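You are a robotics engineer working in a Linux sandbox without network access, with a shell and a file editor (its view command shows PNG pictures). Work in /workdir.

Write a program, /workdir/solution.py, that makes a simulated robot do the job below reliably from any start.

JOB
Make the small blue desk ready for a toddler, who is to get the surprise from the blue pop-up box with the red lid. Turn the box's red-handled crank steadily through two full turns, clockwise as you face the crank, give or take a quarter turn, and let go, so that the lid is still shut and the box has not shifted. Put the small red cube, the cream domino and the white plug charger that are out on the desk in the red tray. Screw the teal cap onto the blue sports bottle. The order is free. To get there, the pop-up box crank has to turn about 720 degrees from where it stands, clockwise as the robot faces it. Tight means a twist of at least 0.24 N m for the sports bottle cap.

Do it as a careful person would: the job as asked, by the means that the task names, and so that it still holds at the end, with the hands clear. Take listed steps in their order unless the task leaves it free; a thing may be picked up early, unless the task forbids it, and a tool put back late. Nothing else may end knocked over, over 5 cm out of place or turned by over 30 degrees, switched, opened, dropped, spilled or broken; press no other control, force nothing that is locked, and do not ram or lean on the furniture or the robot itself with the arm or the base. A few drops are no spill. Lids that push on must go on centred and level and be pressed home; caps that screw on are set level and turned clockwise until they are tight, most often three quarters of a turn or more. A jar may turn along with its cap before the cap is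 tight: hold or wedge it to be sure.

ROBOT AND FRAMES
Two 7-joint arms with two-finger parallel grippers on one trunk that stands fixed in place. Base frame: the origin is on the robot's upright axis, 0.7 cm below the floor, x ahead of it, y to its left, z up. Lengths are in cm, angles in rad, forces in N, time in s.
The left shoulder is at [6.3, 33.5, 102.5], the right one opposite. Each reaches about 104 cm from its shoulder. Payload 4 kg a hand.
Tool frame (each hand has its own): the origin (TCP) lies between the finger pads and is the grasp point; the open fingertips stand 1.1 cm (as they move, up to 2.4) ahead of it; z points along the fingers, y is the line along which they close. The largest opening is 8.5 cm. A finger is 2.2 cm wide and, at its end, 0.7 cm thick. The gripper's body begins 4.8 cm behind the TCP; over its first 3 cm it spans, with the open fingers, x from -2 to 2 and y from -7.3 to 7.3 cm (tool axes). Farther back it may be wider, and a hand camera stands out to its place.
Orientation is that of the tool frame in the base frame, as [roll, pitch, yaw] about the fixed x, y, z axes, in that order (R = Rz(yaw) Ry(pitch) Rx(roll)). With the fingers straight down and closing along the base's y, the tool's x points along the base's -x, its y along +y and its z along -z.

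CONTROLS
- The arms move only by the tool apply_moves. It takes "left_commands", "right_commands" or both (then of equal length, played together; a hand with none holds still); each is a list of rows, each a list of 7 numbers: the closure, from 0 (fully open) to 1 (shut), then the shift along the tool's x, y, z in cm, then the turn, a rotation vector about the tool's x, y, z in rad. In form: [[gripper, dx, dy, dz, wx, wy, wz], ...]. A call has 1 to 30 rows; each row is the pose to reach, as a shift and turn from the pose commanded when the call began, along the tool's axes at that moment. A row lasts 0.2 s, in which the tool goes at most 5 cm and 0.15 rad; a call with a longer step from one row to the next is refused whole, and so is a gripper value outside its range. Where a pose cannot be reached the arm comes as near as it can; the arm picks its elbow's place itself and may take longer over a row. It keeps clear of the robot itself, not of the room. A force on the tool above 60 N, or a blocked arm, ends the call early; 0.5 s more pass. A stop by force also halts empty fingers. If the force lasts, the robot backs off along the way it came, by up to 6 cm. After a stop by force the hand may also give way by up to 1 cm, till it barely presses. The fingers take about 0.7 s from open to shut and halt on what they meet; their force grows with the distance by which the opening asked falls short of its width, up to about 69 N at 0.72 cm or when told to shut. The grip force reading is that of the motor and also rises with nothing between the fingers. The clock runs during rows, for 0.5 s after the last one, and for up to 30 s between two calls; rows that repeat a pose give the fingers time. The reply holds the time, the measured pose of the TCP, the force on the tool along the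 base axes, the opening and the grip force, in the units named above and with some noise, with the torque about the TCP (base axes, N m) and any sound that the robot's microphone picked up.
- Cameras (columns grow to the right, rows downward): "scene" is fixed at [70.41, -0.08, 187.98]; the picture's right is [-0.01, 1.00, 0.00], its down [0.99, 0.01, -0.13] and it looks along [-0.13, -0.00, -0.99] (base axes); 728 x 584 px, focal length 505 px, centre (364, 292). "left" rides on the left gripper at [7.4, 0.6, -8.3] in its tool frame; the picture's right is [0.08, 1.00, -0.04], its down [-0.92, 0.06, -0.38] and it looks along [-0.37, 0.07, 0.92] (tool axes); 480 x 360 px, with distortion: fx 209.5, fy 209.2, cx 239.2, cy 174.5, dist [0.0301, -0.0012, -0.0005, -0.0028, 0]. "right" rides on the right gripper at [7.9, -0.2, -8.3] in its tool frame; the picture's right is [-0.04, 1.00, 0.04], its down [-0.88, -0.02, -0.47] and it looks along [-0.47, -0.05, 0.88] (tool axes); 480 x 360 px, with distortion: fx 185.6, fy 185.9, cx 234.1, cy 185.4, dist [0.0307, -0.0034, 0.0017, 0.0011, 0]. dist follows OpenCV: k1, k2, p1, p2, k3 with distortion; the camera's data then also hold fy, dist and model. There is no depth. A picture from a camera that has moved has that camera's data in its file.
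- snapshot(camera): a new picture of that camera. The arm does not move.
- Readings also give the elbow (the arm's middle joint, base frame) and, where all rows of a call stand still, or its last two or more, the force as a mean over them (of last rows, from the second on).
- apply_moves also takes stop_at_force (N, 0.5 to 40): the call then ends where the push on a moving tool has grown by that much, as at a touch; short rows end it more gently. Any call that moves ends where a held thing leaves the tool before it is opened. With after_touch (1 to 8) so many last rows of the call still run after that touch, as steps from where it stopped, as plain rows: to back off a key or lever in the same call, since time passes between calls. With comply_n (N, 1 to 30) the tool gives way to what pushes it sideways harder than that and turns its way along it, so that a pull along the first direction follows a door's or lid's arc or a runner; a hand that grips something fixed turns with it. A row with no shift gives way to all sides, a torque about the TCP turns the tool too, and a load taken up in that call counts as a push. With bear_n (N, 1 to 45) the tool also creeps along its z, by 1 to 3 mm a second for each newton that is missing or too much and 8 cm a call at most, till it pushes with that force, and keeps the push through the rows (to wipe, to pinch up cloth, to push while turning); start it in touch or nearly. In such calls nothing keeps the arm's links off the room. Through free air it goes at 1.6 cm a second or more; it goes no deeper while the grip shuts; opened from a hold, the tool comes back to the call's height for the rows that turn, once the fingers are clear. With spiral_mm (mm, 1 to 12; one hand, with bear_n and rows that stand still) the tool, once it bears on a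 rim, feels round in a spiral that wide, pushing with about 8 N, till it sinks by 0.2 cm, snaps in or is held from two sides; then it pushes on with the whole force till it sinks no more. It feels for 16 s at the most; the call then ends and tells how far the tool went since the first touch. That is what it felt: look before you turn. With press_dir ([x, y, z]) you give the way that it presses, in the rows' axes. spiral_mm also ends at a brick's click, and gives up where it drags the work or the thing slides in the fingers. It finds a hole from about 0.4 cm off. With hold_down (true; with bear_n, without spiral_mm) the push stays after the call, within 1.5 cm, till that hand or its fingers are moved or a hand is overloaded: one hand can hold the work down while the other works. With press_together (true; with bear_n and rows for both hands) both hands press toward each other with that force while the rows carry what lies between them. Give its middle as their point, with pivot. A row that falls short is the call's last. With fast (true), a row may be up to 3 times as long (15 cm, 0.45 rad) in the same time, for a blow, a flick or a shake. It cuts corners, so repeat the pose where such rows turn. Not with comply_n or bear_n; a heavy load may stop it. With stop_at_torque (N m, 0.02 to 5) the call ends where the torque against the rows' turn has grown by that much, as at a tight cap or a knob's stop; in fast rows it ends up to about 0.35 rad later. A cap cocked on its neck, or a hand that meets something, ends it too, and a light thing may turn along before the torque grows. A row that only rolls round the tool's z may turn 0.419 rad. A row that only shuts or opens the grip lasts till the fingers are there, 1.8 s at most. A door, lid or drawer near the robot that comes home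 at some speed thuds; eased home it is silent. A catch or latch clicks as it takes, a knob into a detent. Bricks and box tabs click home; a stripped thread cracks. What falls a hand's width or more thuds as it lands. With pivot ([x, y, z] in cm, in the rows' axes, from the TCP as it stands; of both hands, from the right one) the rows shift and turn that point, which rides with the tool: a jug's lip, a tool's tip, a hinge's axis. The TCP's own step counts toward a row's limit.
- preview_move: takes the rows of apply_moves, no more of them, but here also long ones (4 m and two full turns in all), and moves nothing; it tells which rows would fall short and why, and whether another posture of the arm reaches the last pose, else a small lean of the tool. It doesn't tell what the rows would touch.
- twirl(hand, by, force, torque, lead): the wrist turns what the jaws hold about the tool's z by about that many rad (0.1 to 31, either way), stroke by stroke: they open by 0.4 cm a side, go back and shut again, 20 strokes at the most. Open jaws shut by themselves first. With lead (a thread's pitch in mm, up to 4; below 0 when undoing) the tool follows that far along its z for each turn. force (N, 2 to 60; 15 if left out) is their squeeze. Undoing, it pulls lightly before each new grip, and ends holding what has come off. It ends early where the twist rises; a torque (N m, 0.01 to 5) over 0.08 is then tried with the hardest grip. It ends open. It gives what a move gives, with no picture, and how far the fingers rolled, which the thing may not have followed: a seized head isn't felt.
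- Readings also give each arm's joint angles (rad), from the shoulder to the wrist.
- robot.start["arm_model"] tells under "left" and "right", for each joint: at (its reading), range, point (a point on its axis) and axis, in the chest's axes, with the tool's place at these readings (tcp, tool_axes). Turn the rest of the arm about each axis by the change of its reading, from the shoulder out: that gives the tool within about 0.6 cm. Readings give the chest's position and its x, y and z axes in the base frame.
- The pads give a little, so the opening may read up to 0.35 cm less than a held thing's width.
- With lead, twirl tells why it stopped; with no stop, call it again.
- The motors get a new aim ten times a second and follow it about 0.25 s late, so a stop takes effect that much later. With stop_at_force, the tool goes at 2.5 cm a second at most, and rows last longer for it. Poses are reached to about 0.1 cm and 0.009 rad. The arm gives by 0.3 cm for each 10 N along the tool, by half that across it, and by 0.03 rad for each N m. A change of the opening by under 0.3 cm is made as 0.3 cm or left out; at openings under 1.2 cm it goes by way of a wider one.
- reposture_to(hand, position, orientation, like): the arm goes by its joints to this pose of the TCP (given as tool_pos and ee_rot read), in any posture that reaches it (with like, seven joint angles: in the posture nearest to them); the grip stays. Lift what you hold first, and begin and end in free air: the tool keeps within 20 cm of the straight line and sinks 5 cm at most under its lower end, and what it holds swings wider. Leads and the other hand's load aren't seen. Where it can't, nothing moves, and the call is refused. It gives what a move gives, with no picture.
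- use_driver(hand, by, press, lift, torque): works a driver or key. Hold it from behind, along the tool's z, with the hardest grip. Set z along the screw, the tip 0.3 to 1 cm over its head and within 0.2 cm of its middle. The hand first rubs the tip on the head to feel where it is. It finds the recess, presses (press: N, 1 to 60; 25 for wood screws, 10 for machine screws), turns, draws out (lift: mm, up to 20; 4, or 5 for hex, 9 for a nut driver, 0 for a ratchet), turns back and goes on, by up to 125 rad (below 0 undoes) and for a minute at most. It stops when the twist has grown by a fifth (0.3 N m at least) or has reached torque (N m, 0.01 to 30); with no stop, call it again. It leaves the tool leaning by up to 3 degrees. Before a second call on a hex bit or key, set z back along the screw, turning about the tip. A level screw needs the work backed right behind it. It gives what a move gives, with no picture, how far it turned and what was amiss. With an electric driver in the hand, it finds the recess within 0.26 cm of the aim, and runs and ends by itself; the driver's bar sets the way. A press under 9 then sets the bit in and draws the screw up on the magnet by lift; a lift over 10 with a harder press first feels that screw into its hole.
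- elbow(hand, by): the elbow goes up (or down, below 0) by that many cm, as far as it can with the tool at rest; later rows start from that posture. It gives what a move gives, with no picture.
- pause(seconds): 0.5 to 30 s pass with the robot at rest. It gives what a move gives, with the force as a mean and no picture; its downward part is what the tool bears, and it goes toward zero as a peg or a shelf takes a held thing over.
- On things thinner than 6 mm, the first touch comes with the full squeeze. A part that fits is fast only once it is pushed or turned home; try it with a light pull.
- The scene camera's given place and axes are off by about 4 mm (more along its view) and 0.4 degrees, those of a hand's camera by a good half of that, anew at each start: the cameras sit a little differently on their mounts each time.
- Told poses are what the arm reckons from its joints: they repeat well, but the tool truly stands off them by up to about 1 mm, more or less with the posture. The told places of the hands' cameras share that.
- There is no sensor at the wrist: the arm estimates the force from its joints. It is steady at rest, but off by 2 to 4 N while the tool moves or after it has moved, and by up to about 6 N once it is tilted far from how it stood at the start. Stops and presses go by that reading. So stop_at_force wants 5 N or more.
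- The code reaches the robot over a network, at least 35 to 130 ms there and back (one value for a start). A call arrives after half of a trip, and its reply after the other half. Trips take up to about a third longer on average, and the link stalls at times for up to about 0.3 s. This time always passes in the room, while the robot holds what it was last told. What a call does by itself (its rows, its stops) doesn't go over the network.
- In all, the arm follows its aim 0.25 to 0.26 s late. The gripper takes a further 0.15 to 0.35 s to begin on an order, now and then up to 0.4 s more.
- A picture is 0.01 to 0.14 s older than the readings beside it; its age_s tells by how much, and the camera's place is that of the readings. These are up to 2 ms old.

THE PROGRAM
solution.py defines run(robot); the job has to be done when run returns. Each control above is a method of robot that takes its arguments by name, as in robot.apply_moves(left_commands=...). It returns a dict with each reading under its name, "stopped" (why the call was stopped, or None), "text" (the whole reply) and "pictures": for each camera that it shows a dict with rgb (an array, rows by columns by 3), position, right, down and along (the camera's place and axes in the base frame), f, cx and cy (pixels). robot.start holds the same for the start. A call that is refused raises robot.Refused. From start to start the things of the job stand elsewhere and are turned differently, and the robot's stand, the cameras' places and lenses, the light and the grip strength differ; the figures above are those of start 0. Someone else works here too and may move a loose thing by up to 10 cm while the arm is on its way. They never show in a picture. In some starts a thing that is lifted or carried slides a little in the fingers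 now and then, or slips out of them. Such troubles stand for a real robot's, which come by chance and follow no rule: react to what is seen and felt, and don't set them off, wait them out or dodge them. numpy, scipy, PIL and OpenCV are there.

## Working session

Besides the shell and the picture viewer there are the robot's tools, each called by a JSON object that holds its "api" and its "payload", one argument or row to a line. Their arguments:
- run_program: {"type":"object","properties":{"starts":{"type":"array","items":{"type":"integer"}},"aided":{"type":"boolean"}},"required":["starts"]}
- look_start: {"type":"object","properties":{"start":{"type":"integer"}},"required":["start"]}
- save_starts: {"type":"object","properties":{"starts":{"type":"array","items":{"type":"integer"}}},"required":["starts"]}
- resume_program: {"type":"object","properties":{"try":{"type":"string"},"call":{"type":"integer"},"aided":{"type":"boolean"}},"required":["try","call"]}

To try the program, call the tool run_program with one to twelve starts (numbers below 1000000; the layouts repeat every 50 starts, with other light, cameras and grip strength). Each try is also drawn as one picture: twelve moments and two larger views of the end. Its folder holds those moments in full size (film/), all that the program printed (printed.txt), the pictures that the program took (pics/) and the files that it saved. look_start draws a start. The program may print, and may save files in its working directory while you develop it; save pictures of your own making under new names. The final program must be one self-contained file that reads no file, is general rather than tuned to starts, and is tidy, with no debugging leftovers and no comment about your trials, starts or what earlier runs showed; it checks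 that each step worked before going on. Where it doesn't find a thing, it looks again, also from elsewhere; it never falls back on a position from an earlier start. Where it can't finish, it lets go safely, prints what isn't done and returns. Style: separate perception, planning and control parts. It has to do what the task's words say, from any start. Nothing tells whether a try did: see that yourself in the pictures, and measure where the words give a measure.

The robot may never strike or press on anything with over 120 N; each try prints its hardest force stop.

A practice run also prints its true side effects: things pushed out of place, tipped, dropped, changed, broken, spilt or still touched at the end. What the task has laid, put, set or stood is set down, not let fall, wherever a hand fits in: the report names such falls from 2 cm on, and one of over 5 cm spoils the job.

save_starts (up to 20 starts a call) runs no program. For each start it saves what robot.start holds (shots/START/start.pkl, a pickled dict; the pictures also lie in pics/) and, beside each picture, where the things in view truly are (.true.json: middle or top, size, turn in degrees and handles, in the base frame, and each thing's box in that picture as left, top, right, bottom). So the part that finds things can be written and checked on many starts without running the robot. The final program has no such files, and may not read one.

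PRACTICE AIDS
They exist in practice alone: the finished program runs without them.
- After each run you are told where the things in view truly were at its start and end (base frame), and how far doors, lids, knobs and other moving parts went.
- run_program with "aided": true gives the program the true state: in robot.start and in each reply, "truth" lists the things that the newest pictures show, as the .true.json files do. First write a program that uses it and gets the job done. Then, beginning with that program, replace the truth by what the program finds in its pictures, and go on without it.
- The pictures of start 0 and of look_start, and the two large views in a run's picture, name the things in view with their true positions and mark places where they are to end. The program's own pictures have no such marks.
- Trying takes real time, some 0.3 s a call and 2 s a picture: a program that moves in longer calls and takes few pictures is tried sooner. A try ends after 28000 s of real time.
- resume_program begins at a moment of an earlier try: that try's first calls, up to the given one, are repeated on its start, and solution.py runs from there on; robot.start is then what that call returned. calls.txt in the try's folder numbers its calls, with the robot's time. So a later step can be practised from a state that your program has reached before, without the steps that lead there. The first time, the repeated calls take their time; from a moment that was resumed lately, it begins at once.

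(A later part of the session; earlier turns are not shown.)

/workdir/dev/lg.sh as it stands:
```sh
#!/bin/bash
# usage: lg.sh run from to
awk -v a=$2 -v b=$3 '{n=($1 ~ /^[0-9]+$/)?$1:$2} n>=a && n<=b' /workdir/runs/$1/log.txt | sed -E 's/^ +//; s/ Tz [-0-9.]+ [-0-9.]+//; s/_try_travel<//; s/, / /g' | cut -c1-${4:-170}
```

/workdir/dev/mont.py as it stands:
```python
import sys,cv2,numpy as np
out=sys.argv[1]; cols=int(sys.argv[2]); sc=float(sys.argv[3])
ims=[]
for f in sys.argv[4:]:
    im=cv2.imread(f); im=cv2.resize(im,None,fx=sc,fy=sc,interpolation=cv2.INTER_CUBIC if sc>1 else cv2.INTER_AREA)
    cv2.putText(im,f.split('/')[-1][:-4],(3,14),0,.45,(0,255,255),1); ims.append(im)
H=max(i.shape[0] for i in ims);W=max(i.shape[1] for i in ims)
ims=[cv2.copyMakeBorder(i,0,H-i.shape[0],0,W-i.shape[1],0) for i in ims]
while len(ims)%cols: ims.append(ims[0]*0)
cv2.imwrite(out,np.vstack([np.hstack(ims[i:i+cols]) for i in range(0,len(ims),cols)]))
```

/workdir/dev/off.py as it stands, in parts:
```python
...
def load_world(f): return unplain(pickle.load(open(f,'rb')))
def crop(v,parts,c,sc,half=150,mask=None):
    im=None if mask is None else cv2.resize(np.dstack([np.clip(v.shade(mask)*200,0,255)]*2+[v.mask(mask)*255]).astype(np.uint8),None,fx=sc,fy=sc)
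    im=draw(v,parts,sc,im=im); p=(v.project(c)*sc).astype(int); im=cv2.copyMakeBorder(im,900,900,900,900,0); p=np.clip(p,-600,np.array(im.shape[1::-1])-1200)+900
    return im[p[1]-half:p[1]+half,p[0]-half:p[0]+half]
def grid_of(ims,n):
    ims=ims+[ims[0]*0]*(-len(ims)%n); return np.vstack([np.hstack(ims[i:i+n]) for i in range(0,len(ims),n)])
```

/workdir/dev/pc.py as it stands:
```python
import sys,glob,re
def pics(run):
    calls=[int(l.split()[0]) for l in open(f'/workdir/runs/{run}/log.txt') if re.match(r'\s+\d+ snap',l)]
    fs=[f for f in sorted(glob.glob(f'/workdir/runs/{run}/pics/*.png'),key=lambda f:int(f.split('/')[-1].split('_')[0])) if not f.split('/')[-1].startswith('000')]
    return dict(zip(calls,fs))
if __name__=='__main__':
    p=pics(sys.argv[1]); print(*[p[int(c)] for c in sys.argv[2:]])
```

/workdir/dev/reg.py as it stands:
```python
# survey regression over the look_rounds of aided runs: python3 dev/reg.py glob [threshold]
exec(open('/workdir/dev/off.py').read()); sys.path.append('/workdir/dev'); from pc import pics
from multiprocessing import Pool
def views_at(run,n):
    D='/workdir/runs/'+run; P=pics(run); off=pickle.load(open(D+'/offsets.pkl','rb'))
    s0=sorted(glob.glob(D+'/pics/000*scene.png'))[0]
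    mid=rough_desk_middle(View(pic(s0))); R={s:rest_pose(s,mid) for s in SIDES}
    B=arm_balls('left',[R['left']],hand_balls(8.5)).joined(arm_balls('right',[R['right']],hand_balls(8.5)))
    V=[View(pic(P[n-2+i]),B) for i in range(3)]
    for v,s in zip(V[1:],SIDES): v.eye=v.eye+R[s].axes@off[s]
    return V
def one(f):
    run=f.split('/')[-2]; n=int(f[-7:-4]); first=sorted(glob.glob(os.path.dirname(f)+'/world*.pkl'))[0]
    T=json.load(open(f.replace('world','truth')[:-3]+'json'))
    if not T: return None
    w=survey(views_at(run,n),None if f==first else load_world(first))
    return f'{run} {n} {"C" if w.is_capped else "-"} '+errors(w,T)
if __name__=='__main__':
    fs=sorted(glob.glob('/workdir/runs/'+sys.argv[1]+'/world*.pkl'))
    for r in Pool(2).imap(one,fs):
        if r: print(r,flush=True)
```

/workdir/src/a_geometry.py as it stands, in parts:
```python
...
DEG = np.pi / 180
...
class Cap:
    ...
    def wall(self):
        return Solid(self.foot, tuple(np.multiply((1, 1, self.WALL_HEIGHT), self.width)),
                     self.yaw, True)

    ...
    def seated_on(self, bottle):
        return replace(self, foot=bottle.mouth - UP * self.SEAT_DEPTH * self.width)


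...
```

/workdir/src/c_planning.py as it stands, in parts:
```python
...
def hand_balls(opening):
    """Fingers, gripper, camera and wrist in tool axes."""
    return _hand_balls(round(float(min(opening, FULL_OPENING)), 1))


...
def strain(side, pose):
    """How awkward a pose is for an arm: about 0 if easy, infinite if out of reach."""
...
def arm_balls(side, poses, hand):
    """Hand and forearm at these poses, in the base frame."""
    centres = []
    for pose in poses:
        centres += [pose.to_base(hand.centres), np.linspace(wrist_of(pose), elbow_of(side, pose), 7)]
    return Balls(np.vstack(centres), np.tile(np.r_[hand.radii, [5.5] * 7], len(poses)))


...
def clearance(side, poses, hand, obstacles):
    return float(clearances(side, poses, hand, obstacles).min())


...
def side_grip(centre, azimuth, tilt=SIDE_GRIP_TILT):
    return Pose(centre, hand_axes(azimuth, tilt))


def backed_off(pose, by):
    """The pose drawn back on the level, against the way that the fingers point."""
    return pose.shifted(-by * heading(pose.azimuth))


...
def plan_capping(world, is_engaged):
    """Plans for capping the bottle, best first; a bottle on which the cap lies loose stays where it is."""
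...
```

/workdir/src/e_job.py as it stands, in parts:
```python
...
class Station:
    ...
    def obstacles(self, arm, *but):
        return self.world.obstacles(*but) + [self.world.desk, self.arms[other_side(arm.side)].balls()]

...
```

```bash
cd /workdir && dev/lg.sh 022_start11 222 250 | cut -c1-200; echo; dev/lg.sh 022_start12 112 150 | cut -c1-200
```

```text
222 L reposture<rest<_holding_bottle<__exit__<__ex t 394.2 [37.96 19.42 117.0] F [-1.3 -2.8 -0.5] w 8.51 0.0 J 0.2 -0.5 0.0 2.2 -0.5 0.7 0.7 E 139 
# 222 attempt 5.5s screwing the cap onto the bottle
224 R move<rest<stand_back t 396.9 [61.94 -19.83 125.18] F [2.7 -0.8 -0.2] w 8.51 0.1 J -0.4 0.4 -0.1 1.5 -1.4 1.4 1.9 E 140 
225 R reposture<rest<stand_back t 399.7 [37.99 -40.61 117.04] F [2.0 1.9 0.0] w 8.51 0.1 J -1.0 -0.3 0.0 2.1 -0.9 1.3 1.6 E 142 
226 snap scene view<look_round<stand_back
227 snap left view<look_round<stand_back
228 snap right view<look_round<stand_back
# 228 look_round 5.1s lev -0.1|lid 0.1 -0.2 0.1|hdl 0.3 -0.2 -0.0 0.4|bot 0.4 -0.0 -0.3|cap 0.5 0.1 5|tray -0.4 -0.4 0.6 0.8|cub -0.0 -0.2 -0.1 -3|dom 0.1 -0.0 0.0 0|cha 
229 L reposture<travel<reach_round_bottle<reach_ro t 410.6 [61.96 10.19 117.32] F [-1.5 -4.3 -0.7] w 8.51 0.1 J 0.0 0.2 -0.0 2.0 1.1 -0.8 -0.7 E 143 
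231 L move<travel<reach_round_bottle t 414.1 [78.76 -12.74 101.79] F [-1.2 -2.9 -1.1] w 8.51 0.1 J 0.4 0.9 -0.0 1.4 0.5 -0.6 -0.4 E 128 
232 snap left view<reach_round_bottle<reach_round_bottle<c
233 L move<settle<reach_round_bottle<reach_round_b t 416.0 [80.6 -14.95 101.52] F [-1.1 -2.7 -2.1] w 8.51 0.1  
234 L move<settle<reach_round_bottle<reach_round_b t 416.9 [80.65 -15.06 101.54] F [-1.9 -2.5 -2.9] w 8.51 0.1  
235 L move<reach_round_bottle<reach_round_bottle<c t 420.1 [84.97 -19.19 101.61] F [-2.0 -3.5 -1.3] w 8.51 0.0  
# 235 reach_round az -43 tilt 80 3 bot 0.2 -0.2 -0.3
236 L grip<carry_to t 422.2 [84.94 -19.14 101.65] F [-1.2 -2.7 -0.6] w 6.8 83.7  
237 L move<carry_to t 423.8 [84.99 -19.16 101.71] F [-2.9 -2.9 -6.6] w 6.8 83.5  
238 L move<carry_to t 430.1 [69.27 -36.8 101.71] F [-1.3 -2.3 -1.8] w 6.8 84.0  STOP in row 26 (left hand): the arm was blocked; the commanded pose
239 L feel<carry_to t 430.9 [69.32 -36.82 101.68] F [-1.0 -2.3 -2.0] w 6.8 84.0  
@ 240 sports bottle cap moved [ 0.   0.2 -0.1] tilt 0
240 L open_to<carry_to t 432.8 [69.26 -36.81 101.63] F [0.4 -2.6 -0.5] w 8.51 0.0  
241 L move<carry_to t 435.2 [63.35 -31.29 101.69] F [-0.7 -2.3 -2.3] w 8.51 0.1  
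!! 241 carry_to the left hand was stopped in row 26 (left hand): the arm was blocked; the commanded pose is now the measured one
!! 241 attempt the left hand was stopped in row 26 (left hand): the arm was blocked; the commanded pose is now the measured one
243 L move<rest<stand_back t 438.7 [54.96 10.13 117.49] F [-0.5 -2.6 -1.0] w 8.51 0.0 J 0.5 0.1 0.5 2.2 1.0 -0.8 -0.7 E 144 
244 L reposture<rest<stand_back t 444.5 [38.02 19.46 117.02] F [-1.3 -1.2 -2.1] w 8.51 0.0 J 0.2 -0.5 0.0 2.2 -0.5 0.7 0.7 E 139 
245 snap scene view<look_round<stand_back
246 snap left view<look_round<stand_back
247 snap right view<look_round<stand_back
# 247 look_round 5.3s lev -0.1|lid 0.2 -0.3 -0.0|hdl 0.3 -0.2 -0.2 0.4|bot 0.3 -0.0 -0.3|cap 0.3 0.1 4|tray -0.4 -0.3 0.6 0.9|cub -0.0 -0.1 -0.1 -3|dom 0.2 -0.0 0.0 0|cha
248 L open_to t 452.2 [38.03 19.46 117.0] F [-1.4 -1.2 -2.1] w 0.0 70.1  
249 R open_to t 454.8 [38.06 -40.59 117.02] F [2.8 1.8 -1.3] w 0.0 70.3  
250 R reposture<travel t 459.7 [45.1 -29.85 117.37] F [0.7 1.0 -0.8] w 0.0 69.9 J -0.1 0.0 -0.2 1.5 -0.0 1.4 0.1 E 144 

112 snap right view<_aim_cap<_set_cap
114 R move<travel<_aim_cap t 207.3 [79.4 -31.96 93.01] F [-2.3 -1.7 0.4] w 5.9 59.8 J -0.3 1.2 0.1 0.6 2.0 -1.5 -1.3 E 116 
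115 snap right view<_aim_cap<_set_cap
# 115 _aim_cap 0.3s bot -0.1 -0.1 -0.3 true [-1.96  0.02  1.43] miss [-0.1   0.   -0.37] tilt 4
116 R move<_engage t 211.0 [80.02 -15.99 93.22] F [-1.2 -0.4 -0.1] w 5.9 60.2  
117 R move<settle<_engage t 211.8 [80.02 -16.02 92.87] F [-2.6 -0.9 1.6] w 5.9 60.0  
118 R feel<_engage t 213.9 [79.99 -15.9 90.97] F [-1.7 -1.4 -0.4] w 5.9 60.1  
119 R feel<_engage t 220.5 [80.03 -16.03 90.62] F [3.7 -2.2 3.4] w 5.9 60.3  
120 R feel<_engage t 223.6 [80.2 -15.96 90.61] F [-2.6 -1.7 -0.4] w 5.9 60.1  STOP in row 13 (right hand): F by as mu
121 R _engage<_set_cap t 226.8 [79.99 -15.88 90.57] F [0.1 -0.9 0.3] w 5.98 60.7  
122 R feel<_resists_pull<_engage t 228.4 [79.96 -15.99 90.57] F [0.7 -1.5 -0.9] w 5.9 60.0  STOP in row 5 (right hand): F by as muc
123 R move<_resists_pull<_engage t 229.2 [79.93 -15.94 90.57] F [0.6 -2.8 0.4] w 5.9 60.2  
# 123 _engage 0.1s True cap [80.0 -15.9 90.8] y-142.0 t0 z88.3 bot [80.2 -15.8 78.2] y-170.0 t0 z66.6
124 R open_to<_set_cap t 230.4 [79.95 -15.77 90.68] F [-1.9 -1.6 -0.2] w 8.53 0.0  
125 R move<_set_cap t 232.4 [74.45 -20.05 91.75] F [-2.1 -0.4 0.5] w 8.53 0.0  
127 R move<travel<_screw t 234.6 [61.96 -11.52 108.58] F [-2.4 -1.5 0.6] w 8.53 0.1 J -0.0 0.3 -0.2 2.0 1.4 -0.4 -1.0 E 143 
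128 R reposture<travel<_screw t 238.7 [61.98 -11.74 116.58] F [-0.8 -1.6 0.2] w 8.53 0.1 J -0.2 0.6 0.0 1.4 1.8 -1.6 -1.1 E 135 
129 L pressing_down<__exit__<_holding_bottle<__exi t 239.7 [80.2 -15.92 83.26] F [3.5 -2.6 0.8] w 6.44 59.3  
130 L open_to<_holding_bottle<__exit__<__exit__ t 240.9 [79.98 -15.8 82.72] F [2.6 -2.7 -3.4] w 8.53 0.1  
131 L move<_holding_bottle<__exit__<__exit__ t 243.5 [75.27 -8.16 82.99] F [2.2 -2.2 -3.0] w 8.53 0.0  
133 L move<rest<_holding_bottle t 246.7 [62.1 18.4 108.6] F [2.9 -1.9 -2.6] w 8.53 0.1 J -0.3 0.5 -0.1 1.9 1.5 -1.2 -0.8 E 139 
134 L reposture<rest<_holding_bottle<__exit__<__ex t 256.8 [38.0 34.96 117.02] F [2.9 0.9 -3.0] w 8.53 0.0 J -0.8 -0.3 0.0 2.1 -0.9 1.3 1.6 E 142 
!! 134 attempt there is no clear way for the right hand
136 R move<rest<stand_back t 258.5 [62.0 -11.6 116.67] F [-3.0 -1.7 0.0] w 8.53 0.1 J -0.2 0.6 0.0 1.4 1.8 -1.5 -1.1 E 136 
137 R reposture<rest<stand_back t 270.6 [38.03 -25.07 117.01] F [-2.7 -1.4 0.6] w 8.53 0.0 J -0.4 -0.4 0.0 2.2 -0.9 1.0 1.3 E 140 
138 snap scene view<look_round<stand_back
139 snap left view<look_round<stand_back
140 snap right view<look_round<stand_back
# 140 look_round 4.7s lev 0.0|lid -0.0 -0.4 -0.1|hdl 0.1 -0.4 -0.2 0.4|bot -0.3 0.0 -0.3|cap -0.4 -0.0 11|tray -0.5 -0.1 0.9 0.4|cub -0.6 0.1 -0.1 -8|dom -0.3 -0.1 0.1 0|
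141 R reposture<travel<reach_round_bottle<reach_ro t 284.5 [62.02 -41.71 108.62] F [-2.9 -1.0 -0.3] w 8.53 0.1 J -0.7 0.6 -0.0 1.9 1.4 -1.4 -0.6 E 136 
143 R move<travel<reach_round_bottle t 287.3 [72.76 -21.23 78.04] F [-3.7 -1.6 -0.7] w 8.53 0.1 J -0.3 1.4 -0.2 1.7 0.9 -1.3 0.1 E 110 
144 snap right view<reach_round_bottle<reach_round_bottle<_
145 R move<settle<reach_round_bottle<reach_round_b t 288.4 [75.55 -19.17 78.06] F [-3.3 -3.4 1.0] w 8.53 0.0  
146 R move<reach_round_bottle<reach_round_bottle<_ t 290.8 [80.43 -15.51 78.08] F [-3.2 -1.3 -1.2] w 8.53 0.2  
# 146 reach_round az 37 tilt 86 1 bot 0.2 0.3 -0.3
147 R grip<_holding_bottle<__enter__<enter_context t 292.7 [80.43 -15.55 78.1] F [-2.5 -1.4 0.0] w 6.37 61.9  
148 R pressing_down<__enter__<_holding_bottle<__en t 294.9 [80.59 -15.49 78.1] F [-6.4 -0.9 10.0] w 6.37 61.5  
149 L reposture<travel<_screw t 303.8 [62.0 18.3 108.64] F [3.8 -0.9 -3.5] w 8.53 0.1 J -0.2 0.4 -0.0 2.1 1.1 -1.1 -0.5 E 140 
```

```bash
cd /workdir && grep -E "^(#|!!)" runs/022_start56/log.txt | grep -v _stroke | cut -c1-220; dev/lg.sh 022_start56 30 60 | cut -c1-170
```

```text
# 5 look_round 4.0s lev -0.2|lid 0.1 -0.1 -0.2|hdl 0.2 0.0 -0.3 -0.1|bot 0.2 -0.2 -0.7|cap -0.1 0.1 0|tray -0.1 0.1 0.2 0.0|cub 0.2 0.0 0.2 3|dom 0.1 0.2 0.0 0|cha 0.1 0.2 0.1 -1
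# 12 _follow 0.0s dom -0.2 0.0 0.0 0
# 16 _touch_desk 0.0s lev 0.1
# 17 _pick 0.1s domino left az -9 tilt 0 w 2.12 of 4.2
# 21 _find_tray 0.0s 0.1 -0.1
# 24 _set_down 0.2s dom -0.2 -0.1 0.0 1 [60.6, 40.6, 67.7] y45.0 t0 z67.3
# 25 attempt 1.2s putting the domino in the tray
# 32 look_round 3.7s lev 0.1|lid 0.1 -0.1 -0.2|hdl 0.2 0.1 -0.3 -0.1|bot 0.2 -0.2 -0.7|cap -0.2 0.1 0|tray -0.1 -0.1 0.2 -0.0|cub 0.1 0.1 0.2 3|dom 0.0 0.2 0.0 0|cha -0.0 0.1 0.1 1
!! 37 attempt the charger isn't where it was
# 44 look_round 3.6s lev 0.1|lid 0.1 -0.1 -0.2|hdl 0.2 0.1 -0.3 -0.2|bot 0.2 -0.2 -0.7|cap -0.2 0.1 0|tray -0.2 -0.0 0.2 -0.1|cub 0.1 0.0 0.2 1|dom -0.0 0.1 0.0 0|cha 0.0 0.1 0.1 -1
!! 49 attempt the charger isn't where it was
# 56 look_round 3.6s lev 0.1|lid 0.1 -0.1 -0.2|hdl 0.2 0.1 -0.3 -0.2|bot 0.2 -0.2 -0.7|cap -0.2 0.1 0|tray -0.2 -0.0 0.2 -0.1|cub 0.1 0.0 0.2 1|dom 0.0 0.1 0.0 0|cha 0.0 0.1 0.1 0
# 63 _follow 0.0s cha 0.0 -0.1 0.0 0
# 68 _pick 0.1s charger left az 54 tilt 14 w 3.2 of 5.3
# 72 _find_tray 0.0s -0.0 -0.1
# 75 _set_down 0.2s cha -0.0 -0.0 0.0 0 [65.8, 35.2, 68.4] y46.0 t0 z67.3
# 76 attempt 1.6s putting the charger in the tray
# 83 look_round 3.4s lev 0.1|lid 0.1 -0.2 -0.2|hdl 0.2 0.0 -0.3 -0.1|bot 0.2 -0.2 -0.7|cap -0.2 0.1 0|tray -0.2 0.0 0.1 0.0|cub 0.1 0.0 0.2 1|dom -0.0 0.1 0.0 0|cha -0.0 0.1 0.1 0
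# 90 _follow 0.0s cub 0.0 0.0 0.2 0
# 94 _pick 0.0s cube left az 28 tilt 14 w 2.66 of 4.9
# 98 _find_tray 0.0s -0.2 0.1
# 101 _set_down 0.3s cub 0.1 0.3 0.2 0 [62.5, 38.0, 68.6] y-44.0 t0 z67.3
# 102 attempt 1.7s putting the cube in the tray
# 109 look_round 4.1s lev 0.1|lid 0.1 -0.1 -0.2|hdl 0.2 0.1 -0.3 -0.1|bot 0.2 -0.2 -0.7|cap -0.2 0.2 0|tray -0.2 0.0 0.2 0.0|cub NONE|dom -0.0 0.1 0.0 1|cha -0.0 0.1 0.1 0
# 146 look_round 15.2s lev 0.1|lid -0.1 -0.1 -0.3|hdl 0.0 0.2 -0.3 -0.2|bot 0.0 -0.3 -0.7|cap -0.1 0.1 0|tray 0.2 -0.1 0.0 -0.1|cub NONE|dom -0.0 0.1 0.0 0|cha -0.0 0.1 0.1 1
# 149 look_round 5.1s lev 0.1|lid 0.1 -0.1 -0.2|hdl 0.2 0.1 -0.3 -0.1|bot 0.2 -0.2 -0.7|cap -0.2 0.1 0|tray -0.2 -0.0 0.2 0.0|cub NONE|dom 0.0 0.1 0.0 0|cha -0.0 0.1 0.1 0
# 155 reach_round az 16 tilt 80 2 bot 0.1 -0.1 -0.3
# 164 carry_to 0.3s cap [62.9, -5.9, 69.4] y-85.0 t0 z66.9 bot [75.4, -9.9, 78.7] y171.0 t0 z66.9
# 171 _pick_cap 0.1s cap -0.1 -0.2 -4 az 85 tilt 44
# 182 reach_round az -20 tilt 86 1 bot 0.5 -0.3 0.2
# 190 _aim_cap 0.3s bot -0.0 -0.1 -0.3 true [-1.46 -0.08  2.15] miss [-0.02  0.01 -0.22] tilt 0
# 198 _engage 0.0s True cap [75.3, -10.2, 91.3] y-168.0 t0 z88.9 bot [75.5, -10.1, 78.7] y170.0 t0 z66.9
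# 312 attempt 9.3s screwing the cap onto the bottle
# 318 look_round 4.5s lev 0.1|lid 0.1 -0.1 -0.2|hdl 0.2 0.1 -0.3 -0.1|bot 0.1 -0.0 -0.3|cap 0.1 -0.1 0|tray -0.2 0.1 0.2 0.0|cub NONE|dom -0.0 0.2 0.0 2|cha -0.0 0.1 0.1 0
# 326 reach_round az 18 tilt 80 2 bot 0.1 -0.1 -0.3
# 335 carry_to 0.3s cap [85.0, -10.5, 91.1] y-45.0 t0 z88.6 bot [84.9, -10.3, 78.7] y168.0 t0 z66.9
# 335 attempt 0.3s putting the bottle back
# 338 look_round 4.8s lev 0.1|lid 0.1 -0.1 -0.2|hdl 0.2 0.1 -0.3 -0.1|bot 0.1 -0.2 -0.3|cap 0.2 -0.2 0|tray -0.2 0.0 0.1 -0.0|cub NONE|dom -0.0 0.1 0.0 1|cha -0.0 0.1 0.1 -1
# 348 _measure_box 0.1s turned -1 hdl 0.1 0.2 -0.0 -0.2 crank 0.0 lid [64.1, 13.3, 79.4] now 0.1
# 354 _count 0.0s 235 true 238.7
# 356 _count 0.0s 411 true 407.1
# 358 _count 0.0s 687 true 666.7
# 360 _count 0.0s 719 true 718.1
# 363 _measure_box 0.1s turned 719 hdl 0.0 0.1 -0.1 -0.2 crank 718.1 lid [64.3, 13.2, 79.3] now -0.0
# 365 attempt 1.1s turning the crank twice (it has turned 719 degrees)
# 376 look_round 4.8s lev 0.1|lid 0.1 -0.1 -0.2|hdl 0.2 0.0 -0.3 -0.1|bot 0.1 -0.1 -0.3|cap 0.2 -0.2 0|tray -0.2 0.0 0.1 -0.0|cub NONE|dom 0.0 0.2 0.0 1|cha -0.0 0.1 0.1 -1
# 413 look_round 15.8s lev 0.1|lid -0.1 -0.0 -0.3|hdl -0.0 0.1 -0.4 -0.1|bot -0.1 -0.1 -0.3|cap -0.0 -0.2 0|tray 0.2 -0.1 0.2 -0.1|cub NONE|dom -0.0 0.1 0.0 0|cha 0.0 0.1 0.1 0
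# 416 look_round 4.7s lev 0.1|lid 0.1 -0.1 -0.2|hdl 0.2 0.0 -0.3 -0.1|bot 0.0 -0.2 -0.3|cap 0.2 -0.2 0|tray -0.2 0.0 0.1 0.0|cub NONE|dom -0.0 0.2 0.0 0|cha -0.0 0.1 0.1 -1
30 snap scene view<look_round<stand_back
31 snap left view<look_round<stand_back
32 snap right view<look_round<stand_back
# 32 look_round 3.7s lev 0.1|lid 0.1 -0.1 -0.2|hdl 0.2 0.1 -0.3 -0.1|bot 0.2 -0.2 -0.7|cap -0.2 0.1 0|tray -0.1 -0.1 0.2 -0.0|cub 0.1 0.1 0.2 3|dom 0.0 0.2 0.0 0|cha -0.0
33 L open_to<_approach<_transfer t 62.9 [38.02 41.6 117.02] F [-2.8 -0.3 0.3] w 5.33 0.1  
34 L reposture<travel<_approach<_transfer t 69.7 [35.03 51.03 108.98] F [-0.1 -1.8 0.5] w 5.33 0.0 J -0.6 0.1 -0.0 1.6 -0.0 1.4 -0.4 E 144 
36 L move<travel<_approach t 72.5 [53.34 46.65 77.88] F [-0.2 -1.6 0.0] w 5.33 0.0 J -0.3 0.8 -0.0 1.7 0.0 0.7 -0.7 E 132 
37 snap left view<_approach<_transfer
!! 37 attempt the charger isn't where it was
39 L move<rest<stand_back t 76.6 [35.04 51.08 108.95] F [0.3 -1.4 -0.8] w 5.33 0.0 J -0.5 0.1 0.1 1.6 -0.0 1.4 -0.4 E 144 
40 L reposture<rest<stand_back t 83.4 [38.08 41.62 116.98] F [-3.5 0.7 -1.1] w 5.33 0.1 J -1.1 -0.3 0.0 2.1 -0.9 1.3 1.7 E 143 
41 L open_to<rest<stand_back t 85.5 [38.0 41.52 117.04] F [-3.2 -1.8 -0.3] w 8.53 0.0  
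42 snap scene view<look_round<stand_back
43 snap left view<look_round<stand_back
44 snap right view<look_round<stand_back
# 44 look_round 3.6s lev 0.1|lid 0.1 -0.1 -0.2|hdl 0.2 0.1 -0.3 -0.2|bot 0.2 -0.2 -0.7|cap -0.2 0.1 0|tray -0.2 -0.0 0.2 -0.1|cub 0.1 0.0 0.2 1|dom -0.0 0.1 0.0 0|cha 0.0
45 L open_to<_approach<_transfer t 91.5 [38.01 41.52 117.03] F [-3.1 -1.9 -0.3] w 5.33 0.0  
46 L reposture<travel<_approach<_transfer t 98.2 [35.02 51.1 108.98] F [1.4 -2.3 -0.4] w 5.33 0.1 J -0.5 0.1 0.0 1.6 0.0 1.4 -0.4 E 144 
48 L move<travel<_approach t 101.0 [53.49 46.55 77.99] F [0.2 -1.8 2.1] w 5.33 0.2 J -0.3 0.8 0.0 1.7 0.0 0.7 -0.7 E 132 
49 snap left view<_approach<_transfer
!! 49 attempt the charger isn't where it was
51 L move<rest<stand_back t 104.5 [34.75 51.08 108.96] F [0.4 -1.7 -0.8] w 5.33 0.0 J -0.5 0.1 0.0 1.6 -0.0 1.4 -0.4 E 144 
52 L reposture<rest<stand_back t 111.1 [37.96 41.56 117.07] F [-3.2 -0.5 -0.7] w 5.33 0.2 J -1.1 -0.3 0.0 2.1 -0.9 1.3 1.7 E 143 
53 L open_to<rest<stand_back t 112.2 [37.96 41.57 117.01] F [-2.6 0.3 0.2] w 8.53 0.0  
54 snap scene view<look_round<stand_back
55 snap left view<look_round<stand_back
56 snap right view<look_round<stand_back
# 56 look_round 3.6s lev 0.1|lid 0.1 -0.1 -0.2|hdl 0.2 0.1 -0.3 -0.2|bot 0.2 -0.2 -0.7|cap -0.2 0.1 0|tray -0.2 -0.0 0.2 -0.1|cub 0.1 0.0 0.2 1|dom 0.0 0.1 0.0 0|cha 0.0 
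57 L open_to<_approach<_transfer t 118.1 [37.95 41.57 117.01] F [-2.6 0.3 0.2] w 5.33 0.1  
58 L reposture<travel<_approach<_transfer t 125.3 [35.03 51.12 108.97] F [-0.8 -1.6 -1.8] w 5.33 0.0 J -0.5 -0.1 -0.1 1.8 0.1 1.2 -0.5 E 144 
60 L move<travel<_approach t 128.1 [51.91 44.53 77.75] F [1.4 -0.6 -0.5] w 5.33 0.0 J -0.1 0.7 0.1 2.0 0.4 0.3 -1.2 E 135 
```

```bash
cd /workdir && for r in runs/02[012]_*; do echo $r; grep -E "(grip|move|feel|open_to)<(carry_to|_carry_bottle)" $r/log.txt | sed -E 's/ t [0-9.]+//; s/<(carry_to|_carry_bottle)//; s/Tz.*w/w/' | awk '{printf "%s %s z%s F%s | ", $2,$3,$6,$10} END {print ""}' | cut -c1-330; done; python3 dev/mont.py v/a.png 3 1.0 $(python3 dev/pc.py 022_start56 37 49 61)
```

```text
runs/020_start2
R grip z99.48] F2.7] | R move z100.05] F-4.5] | R move z99.73] F-2.3] | R feel z99.46] F2.6] | R open_to z99.47] F-0.2] | R move z99.51] F-0.4] | R grip z100.1] F0.9] | R move z100.76] F-2.2] | R move z100.58] F-1.9] | R feel z100.07] F1.4] | R open_to z99.93] F0.9] | R move z100.01] F0.1] | 
runs/020_start3
R grip z90.67] F0.9] | R move z91.37] F-1.0] | R move z91.12] F-1.3] | R feel z90.7] F-0.9] | R open_to z90.58] F-0.1] | R move z90.64] F1.4] | R grip z91.6] F2.6] | R move z92.15] F-1.3] | R move z92.14] F-1.3] | R feel z91.65] F0.2] | R open_to z91.5] F-0.2] | R move z91.55] F1.0] | 
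runs/020_start4
L grip z103.61] F-1.9] | L move z104.28] F-6.7] | L move z104.25] F-5.8] | L feel z103.67] F-3.7] | L open_to z103.57] F-2.2] | L move z103.52] F-1.2] | L grip z104.47] F-0.5] | L move z104.87] F-5.8] | L move z105.46] F1.3] | L feel z105.46] F0.3] | L open_to z105.27] F-4.0] | L move z105.12] F-0.4] | 
runs/020_start5

runs/020_start6
R grip z89.11] F-2.8] | R move z89.59] F-4.9] | R move z89.87] F-3.9] | R feel z89.12] F-0.8] | R open_to z89.0] F-0.9] | R move z88.98] F-0.8] | R grip z89.97] F-3.1] | R move z90.53] F-5.8] | R move z90.57] F-4.0] | R feel z89.98] F-3.6] | R open_to z89.99] F-2.1] | R move z90.11] F-2.4] | 
runs/020_start7
R grip z90.37] F-1.1] | R move z90.93] F-4.5] | R move z91.02] F-3.2] | R feel z90.38] F-2.7] | R open_to z90.4] F-1.6] | R move z90.43] F-1.2] | R grip z91.09] F-0.5] | R move z91.62] F-2.9] | R move z91.67] F-3.3] | R feel z91.1] F-1.4] | R open_to z91.01] F-0.6] | R move z90.96] F-0.7] | 
runs/021_start11

runs/021_start13
R grip z103.82] F-0.1] | R move z105.52] F-4.6] | R move z105.53] F-4.2] | R feel z103.82] F-1.9] | R open_to z103.8] F-0.5] | R move z103.84] F0.0] | R grip z104.56] F-1.6] | R move z106.35] F-5.5] | R move z106.0] F-4.7] | R feel z104.6] F-2.9] | R open_to z104.53] F-1.6] | R move z104.66] F-1.2] | 
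runs/021_start14
R grip z89.48] F-1.6] | R move z91.2] F-3.4] | R move z91.13] F-2.8] | R feel z89.5] F-0.1] | R open_to z89.39] F-0.5] | R move z89.34] F0.4] | R grip z90.31] F-0.7] | R move z91.99] F-2.6] | R move z92.12] F-4.2] | R feel z90.36] F-0.4] | R open_to z90.24] F-1.9] | R move z90.14] F-0.4] | 
runs/021_start15
R grip z100.03] F1.3] | R move z101.71] F-6.6] | R move z101.56] F-4.9] | R feel z100.03] F-0.4] | R open_to z100.05] F-1.3] | R move z100.07] F-2.3] | R grip z100.74] F-1.4] | R move z102.51] F-7.6] | R move z102.39] F-5.2] | R feel z100.76] F-5.6] | R open_to z100.79] F-0.8] | R move z100.87] F-1.9] | 
runs/021_start16
R grip z88.44] F-1.9] | R move z90.16] F-5.3] | R move z90.04] F-4.3] | R feel z88.43] F-4.5] | R open_to z88.41] F-2.1] | R move z88.51] F-0.6] | R grip z89.32] F-0.6] | R move z91.0] F-5.8] | R move z91.0] F-5.6] | R feel z89.31] F-1.5] | R open_to z89.16] F-0.9] | R move z89.19] F-1.4] | 
runs/021_start9
R grip z99.81] F3.1] | R move z101.63] F-3.3] | R move z101.1] F-2.1] | R feel z99.82] F-0.6] | R open_to z99.72] F-2.1] | R move z99.83] F-1.7] | R grip z99.82] F2.1] | R move z101.52] F-2.5] | R move z101.68] F-1.2] | R feel z101.67] F-0.5] | R open_to z101.68] F0.7] | R move z101.72] F-0.9] | R grip z100.41] F-0.8] | R move z
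runs/022_start10
R grip z88.63] F-0.4] | R move z90.31] F-2.6] | R move z90.32] F-4.6] | R feel z88.64] F-3.5] | R open_to z88.66] F-2.0] | R move z88.7] F-2.6] | R grip z89.63] F-3.4] | R move z91.33] F-4.7] | R move z91.14] F-6.0] | R feel z89.63] F-4.3] | R open_to z89.53] F-3.9] | R move z89.53] F-3.9] | 
runs/022_start11
L grip z100.97] F-1.5] | L move z100.97] F-7.0] | L move z104.22] F-8.2] | L feel z101.0] F-7.1] | L open_to z100.9] F-1.7] | L move z100.91] F-0.9] | L grip z101.65] F-0.6] | L move z101.71] F-6.6] | L move z101.71] F-1.8] | L feel z101.68] F-2.0] | L open_to z101.63] F-0.5] | L move z101.69] F-2.3] | 
runs/022_start12

runs/022_start17
R grip z90.28] F4.5] | R move z91.96] F-0.1] | R move z91.86] F-0.6] | R feel z90.28] F4.7] | R open_to z90.01] F2.3] | R move z90.06] F2.4] | R grip z90.87] F3.5] | R move z92.38] F0.1] | R move z92.65] F0.5] | R feel z92.52] F3.8] | R open_to z92.51] F3.5] | R move z92.61] F1.4] | 
runs/022_start18
R grip z100.49] F0.2] | R move z102.12] F-3.3] | R move z102.29] F-3.3] | R feel z100.7] F3.6] | R open_to z100.69] F1.8] | R move z100.63] F0.3] | R grip z101.41] F1.3] | R move z103.17] F-3.6] | R move z103.11] F-2.3] | R feel z101.41] F0.5] | R open_to z101.43] F1.7] | R move z101.38] F1.6] | 
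runs/022_start19

runs/022_start56
R grip z89.18] F2.2] | R move z90.88] F-8.0] | R move z90.88] F-6.6] | R feel z89.47] F-3.2] | R open_to z89.48] F-0.7] | R move z89.54] F-0.6] | R grip z89.91] F0.5] | R move z91.59] F-6.8] | R move z91.76] F-6.2] | R feel z89.91] F-5.1] | R open_to z89.79] F0.6] | R move z89.74] F0.3] | 
```

View /workdir/v/a.png

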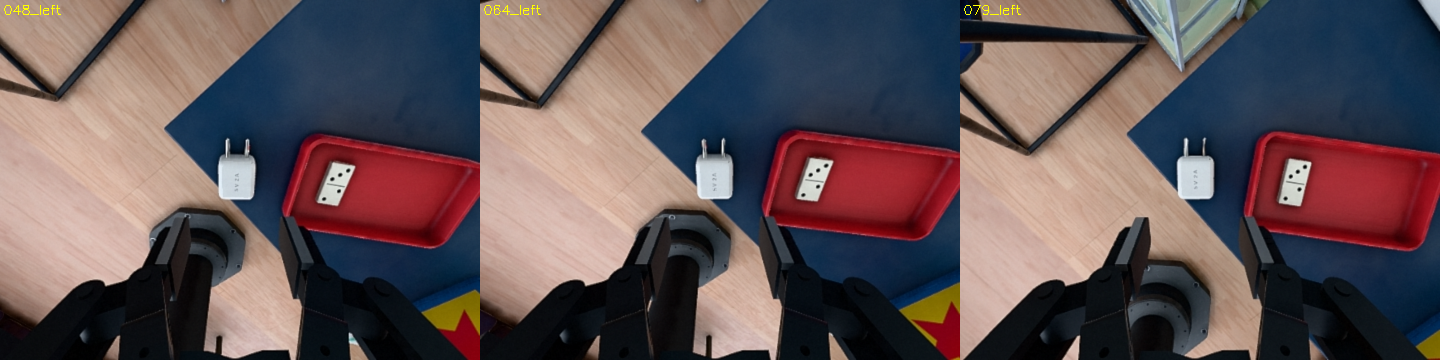

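```bash
cd /workdir && ls runs/022_start12/world*; cat > /tmp/t.py <<'EOF'
__name__='x'
exec(open('/workdir/dev/reg.py').read())
fs=sorted(glob.glob('runs/022_start12/world*.pkl'))
w=load_world(fs[3]); p=plan_capping(w,False)[0]
tl=lambda p:'%d/%d'%(p.azimuth/DEG,round(p.tilt/DEG))
print(p.side,tl(p.hold),p.hold.p,np.array(p.strokes)/DEG,p.is_cap_first)
hand=hand_balls(8.5); H=arm_balls('left',[p.hold],hand); w.cap=w.cap.seated_on(w.bottle); c=w.cap.wall.middle
for a in p.strokes:
    g=side_grip(c,a); print([round(clearance('right',[backed_off(g,b)],hand,[H]),1) for b in (0,3,7,10)],[round(clearance('right',[backed_off(g,b)],hand,w.obstacles()),1) for b in (7,10)],strain('right',backed_off(g,7)))
V=views_at('022_start56',109); w=load_world('runs/022_start56/world109.pkl')
cv2.imwrite('v/a.png',grid_of([crop(v,[],w.tray.outer.foot,6,230) for v in V],3))
EOF
python3 /tmp/t.py
```

```text
runs/022_start12/world005.pkl
runs/022_start12/world032.pkl
runs/022_start12/world058.pkl
runs/022_start12/world090.pkl
runs/022_start12/world140.pkl
runs/022_start12/world252.pkl
runs/022_start12/world291.pkl
right -57/76 [ 79.8  -15.58  82.94] [83.7 73.7 63.7 53.7] False
[2.0, 2.6, 4.9, 6.8] [3.8, 6.4] inf
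[1.9, 2.3, 4.5, 6.7] [3.8, 6.4] 0.2630965609809898
[1.9, 2.1, 3.6, 5.8] [3.8, 6.4] 0.22459079008069094
[1.7, 1.9, 2.6, 4.7] [3.8, 6.4] 0.18041412023262193
```

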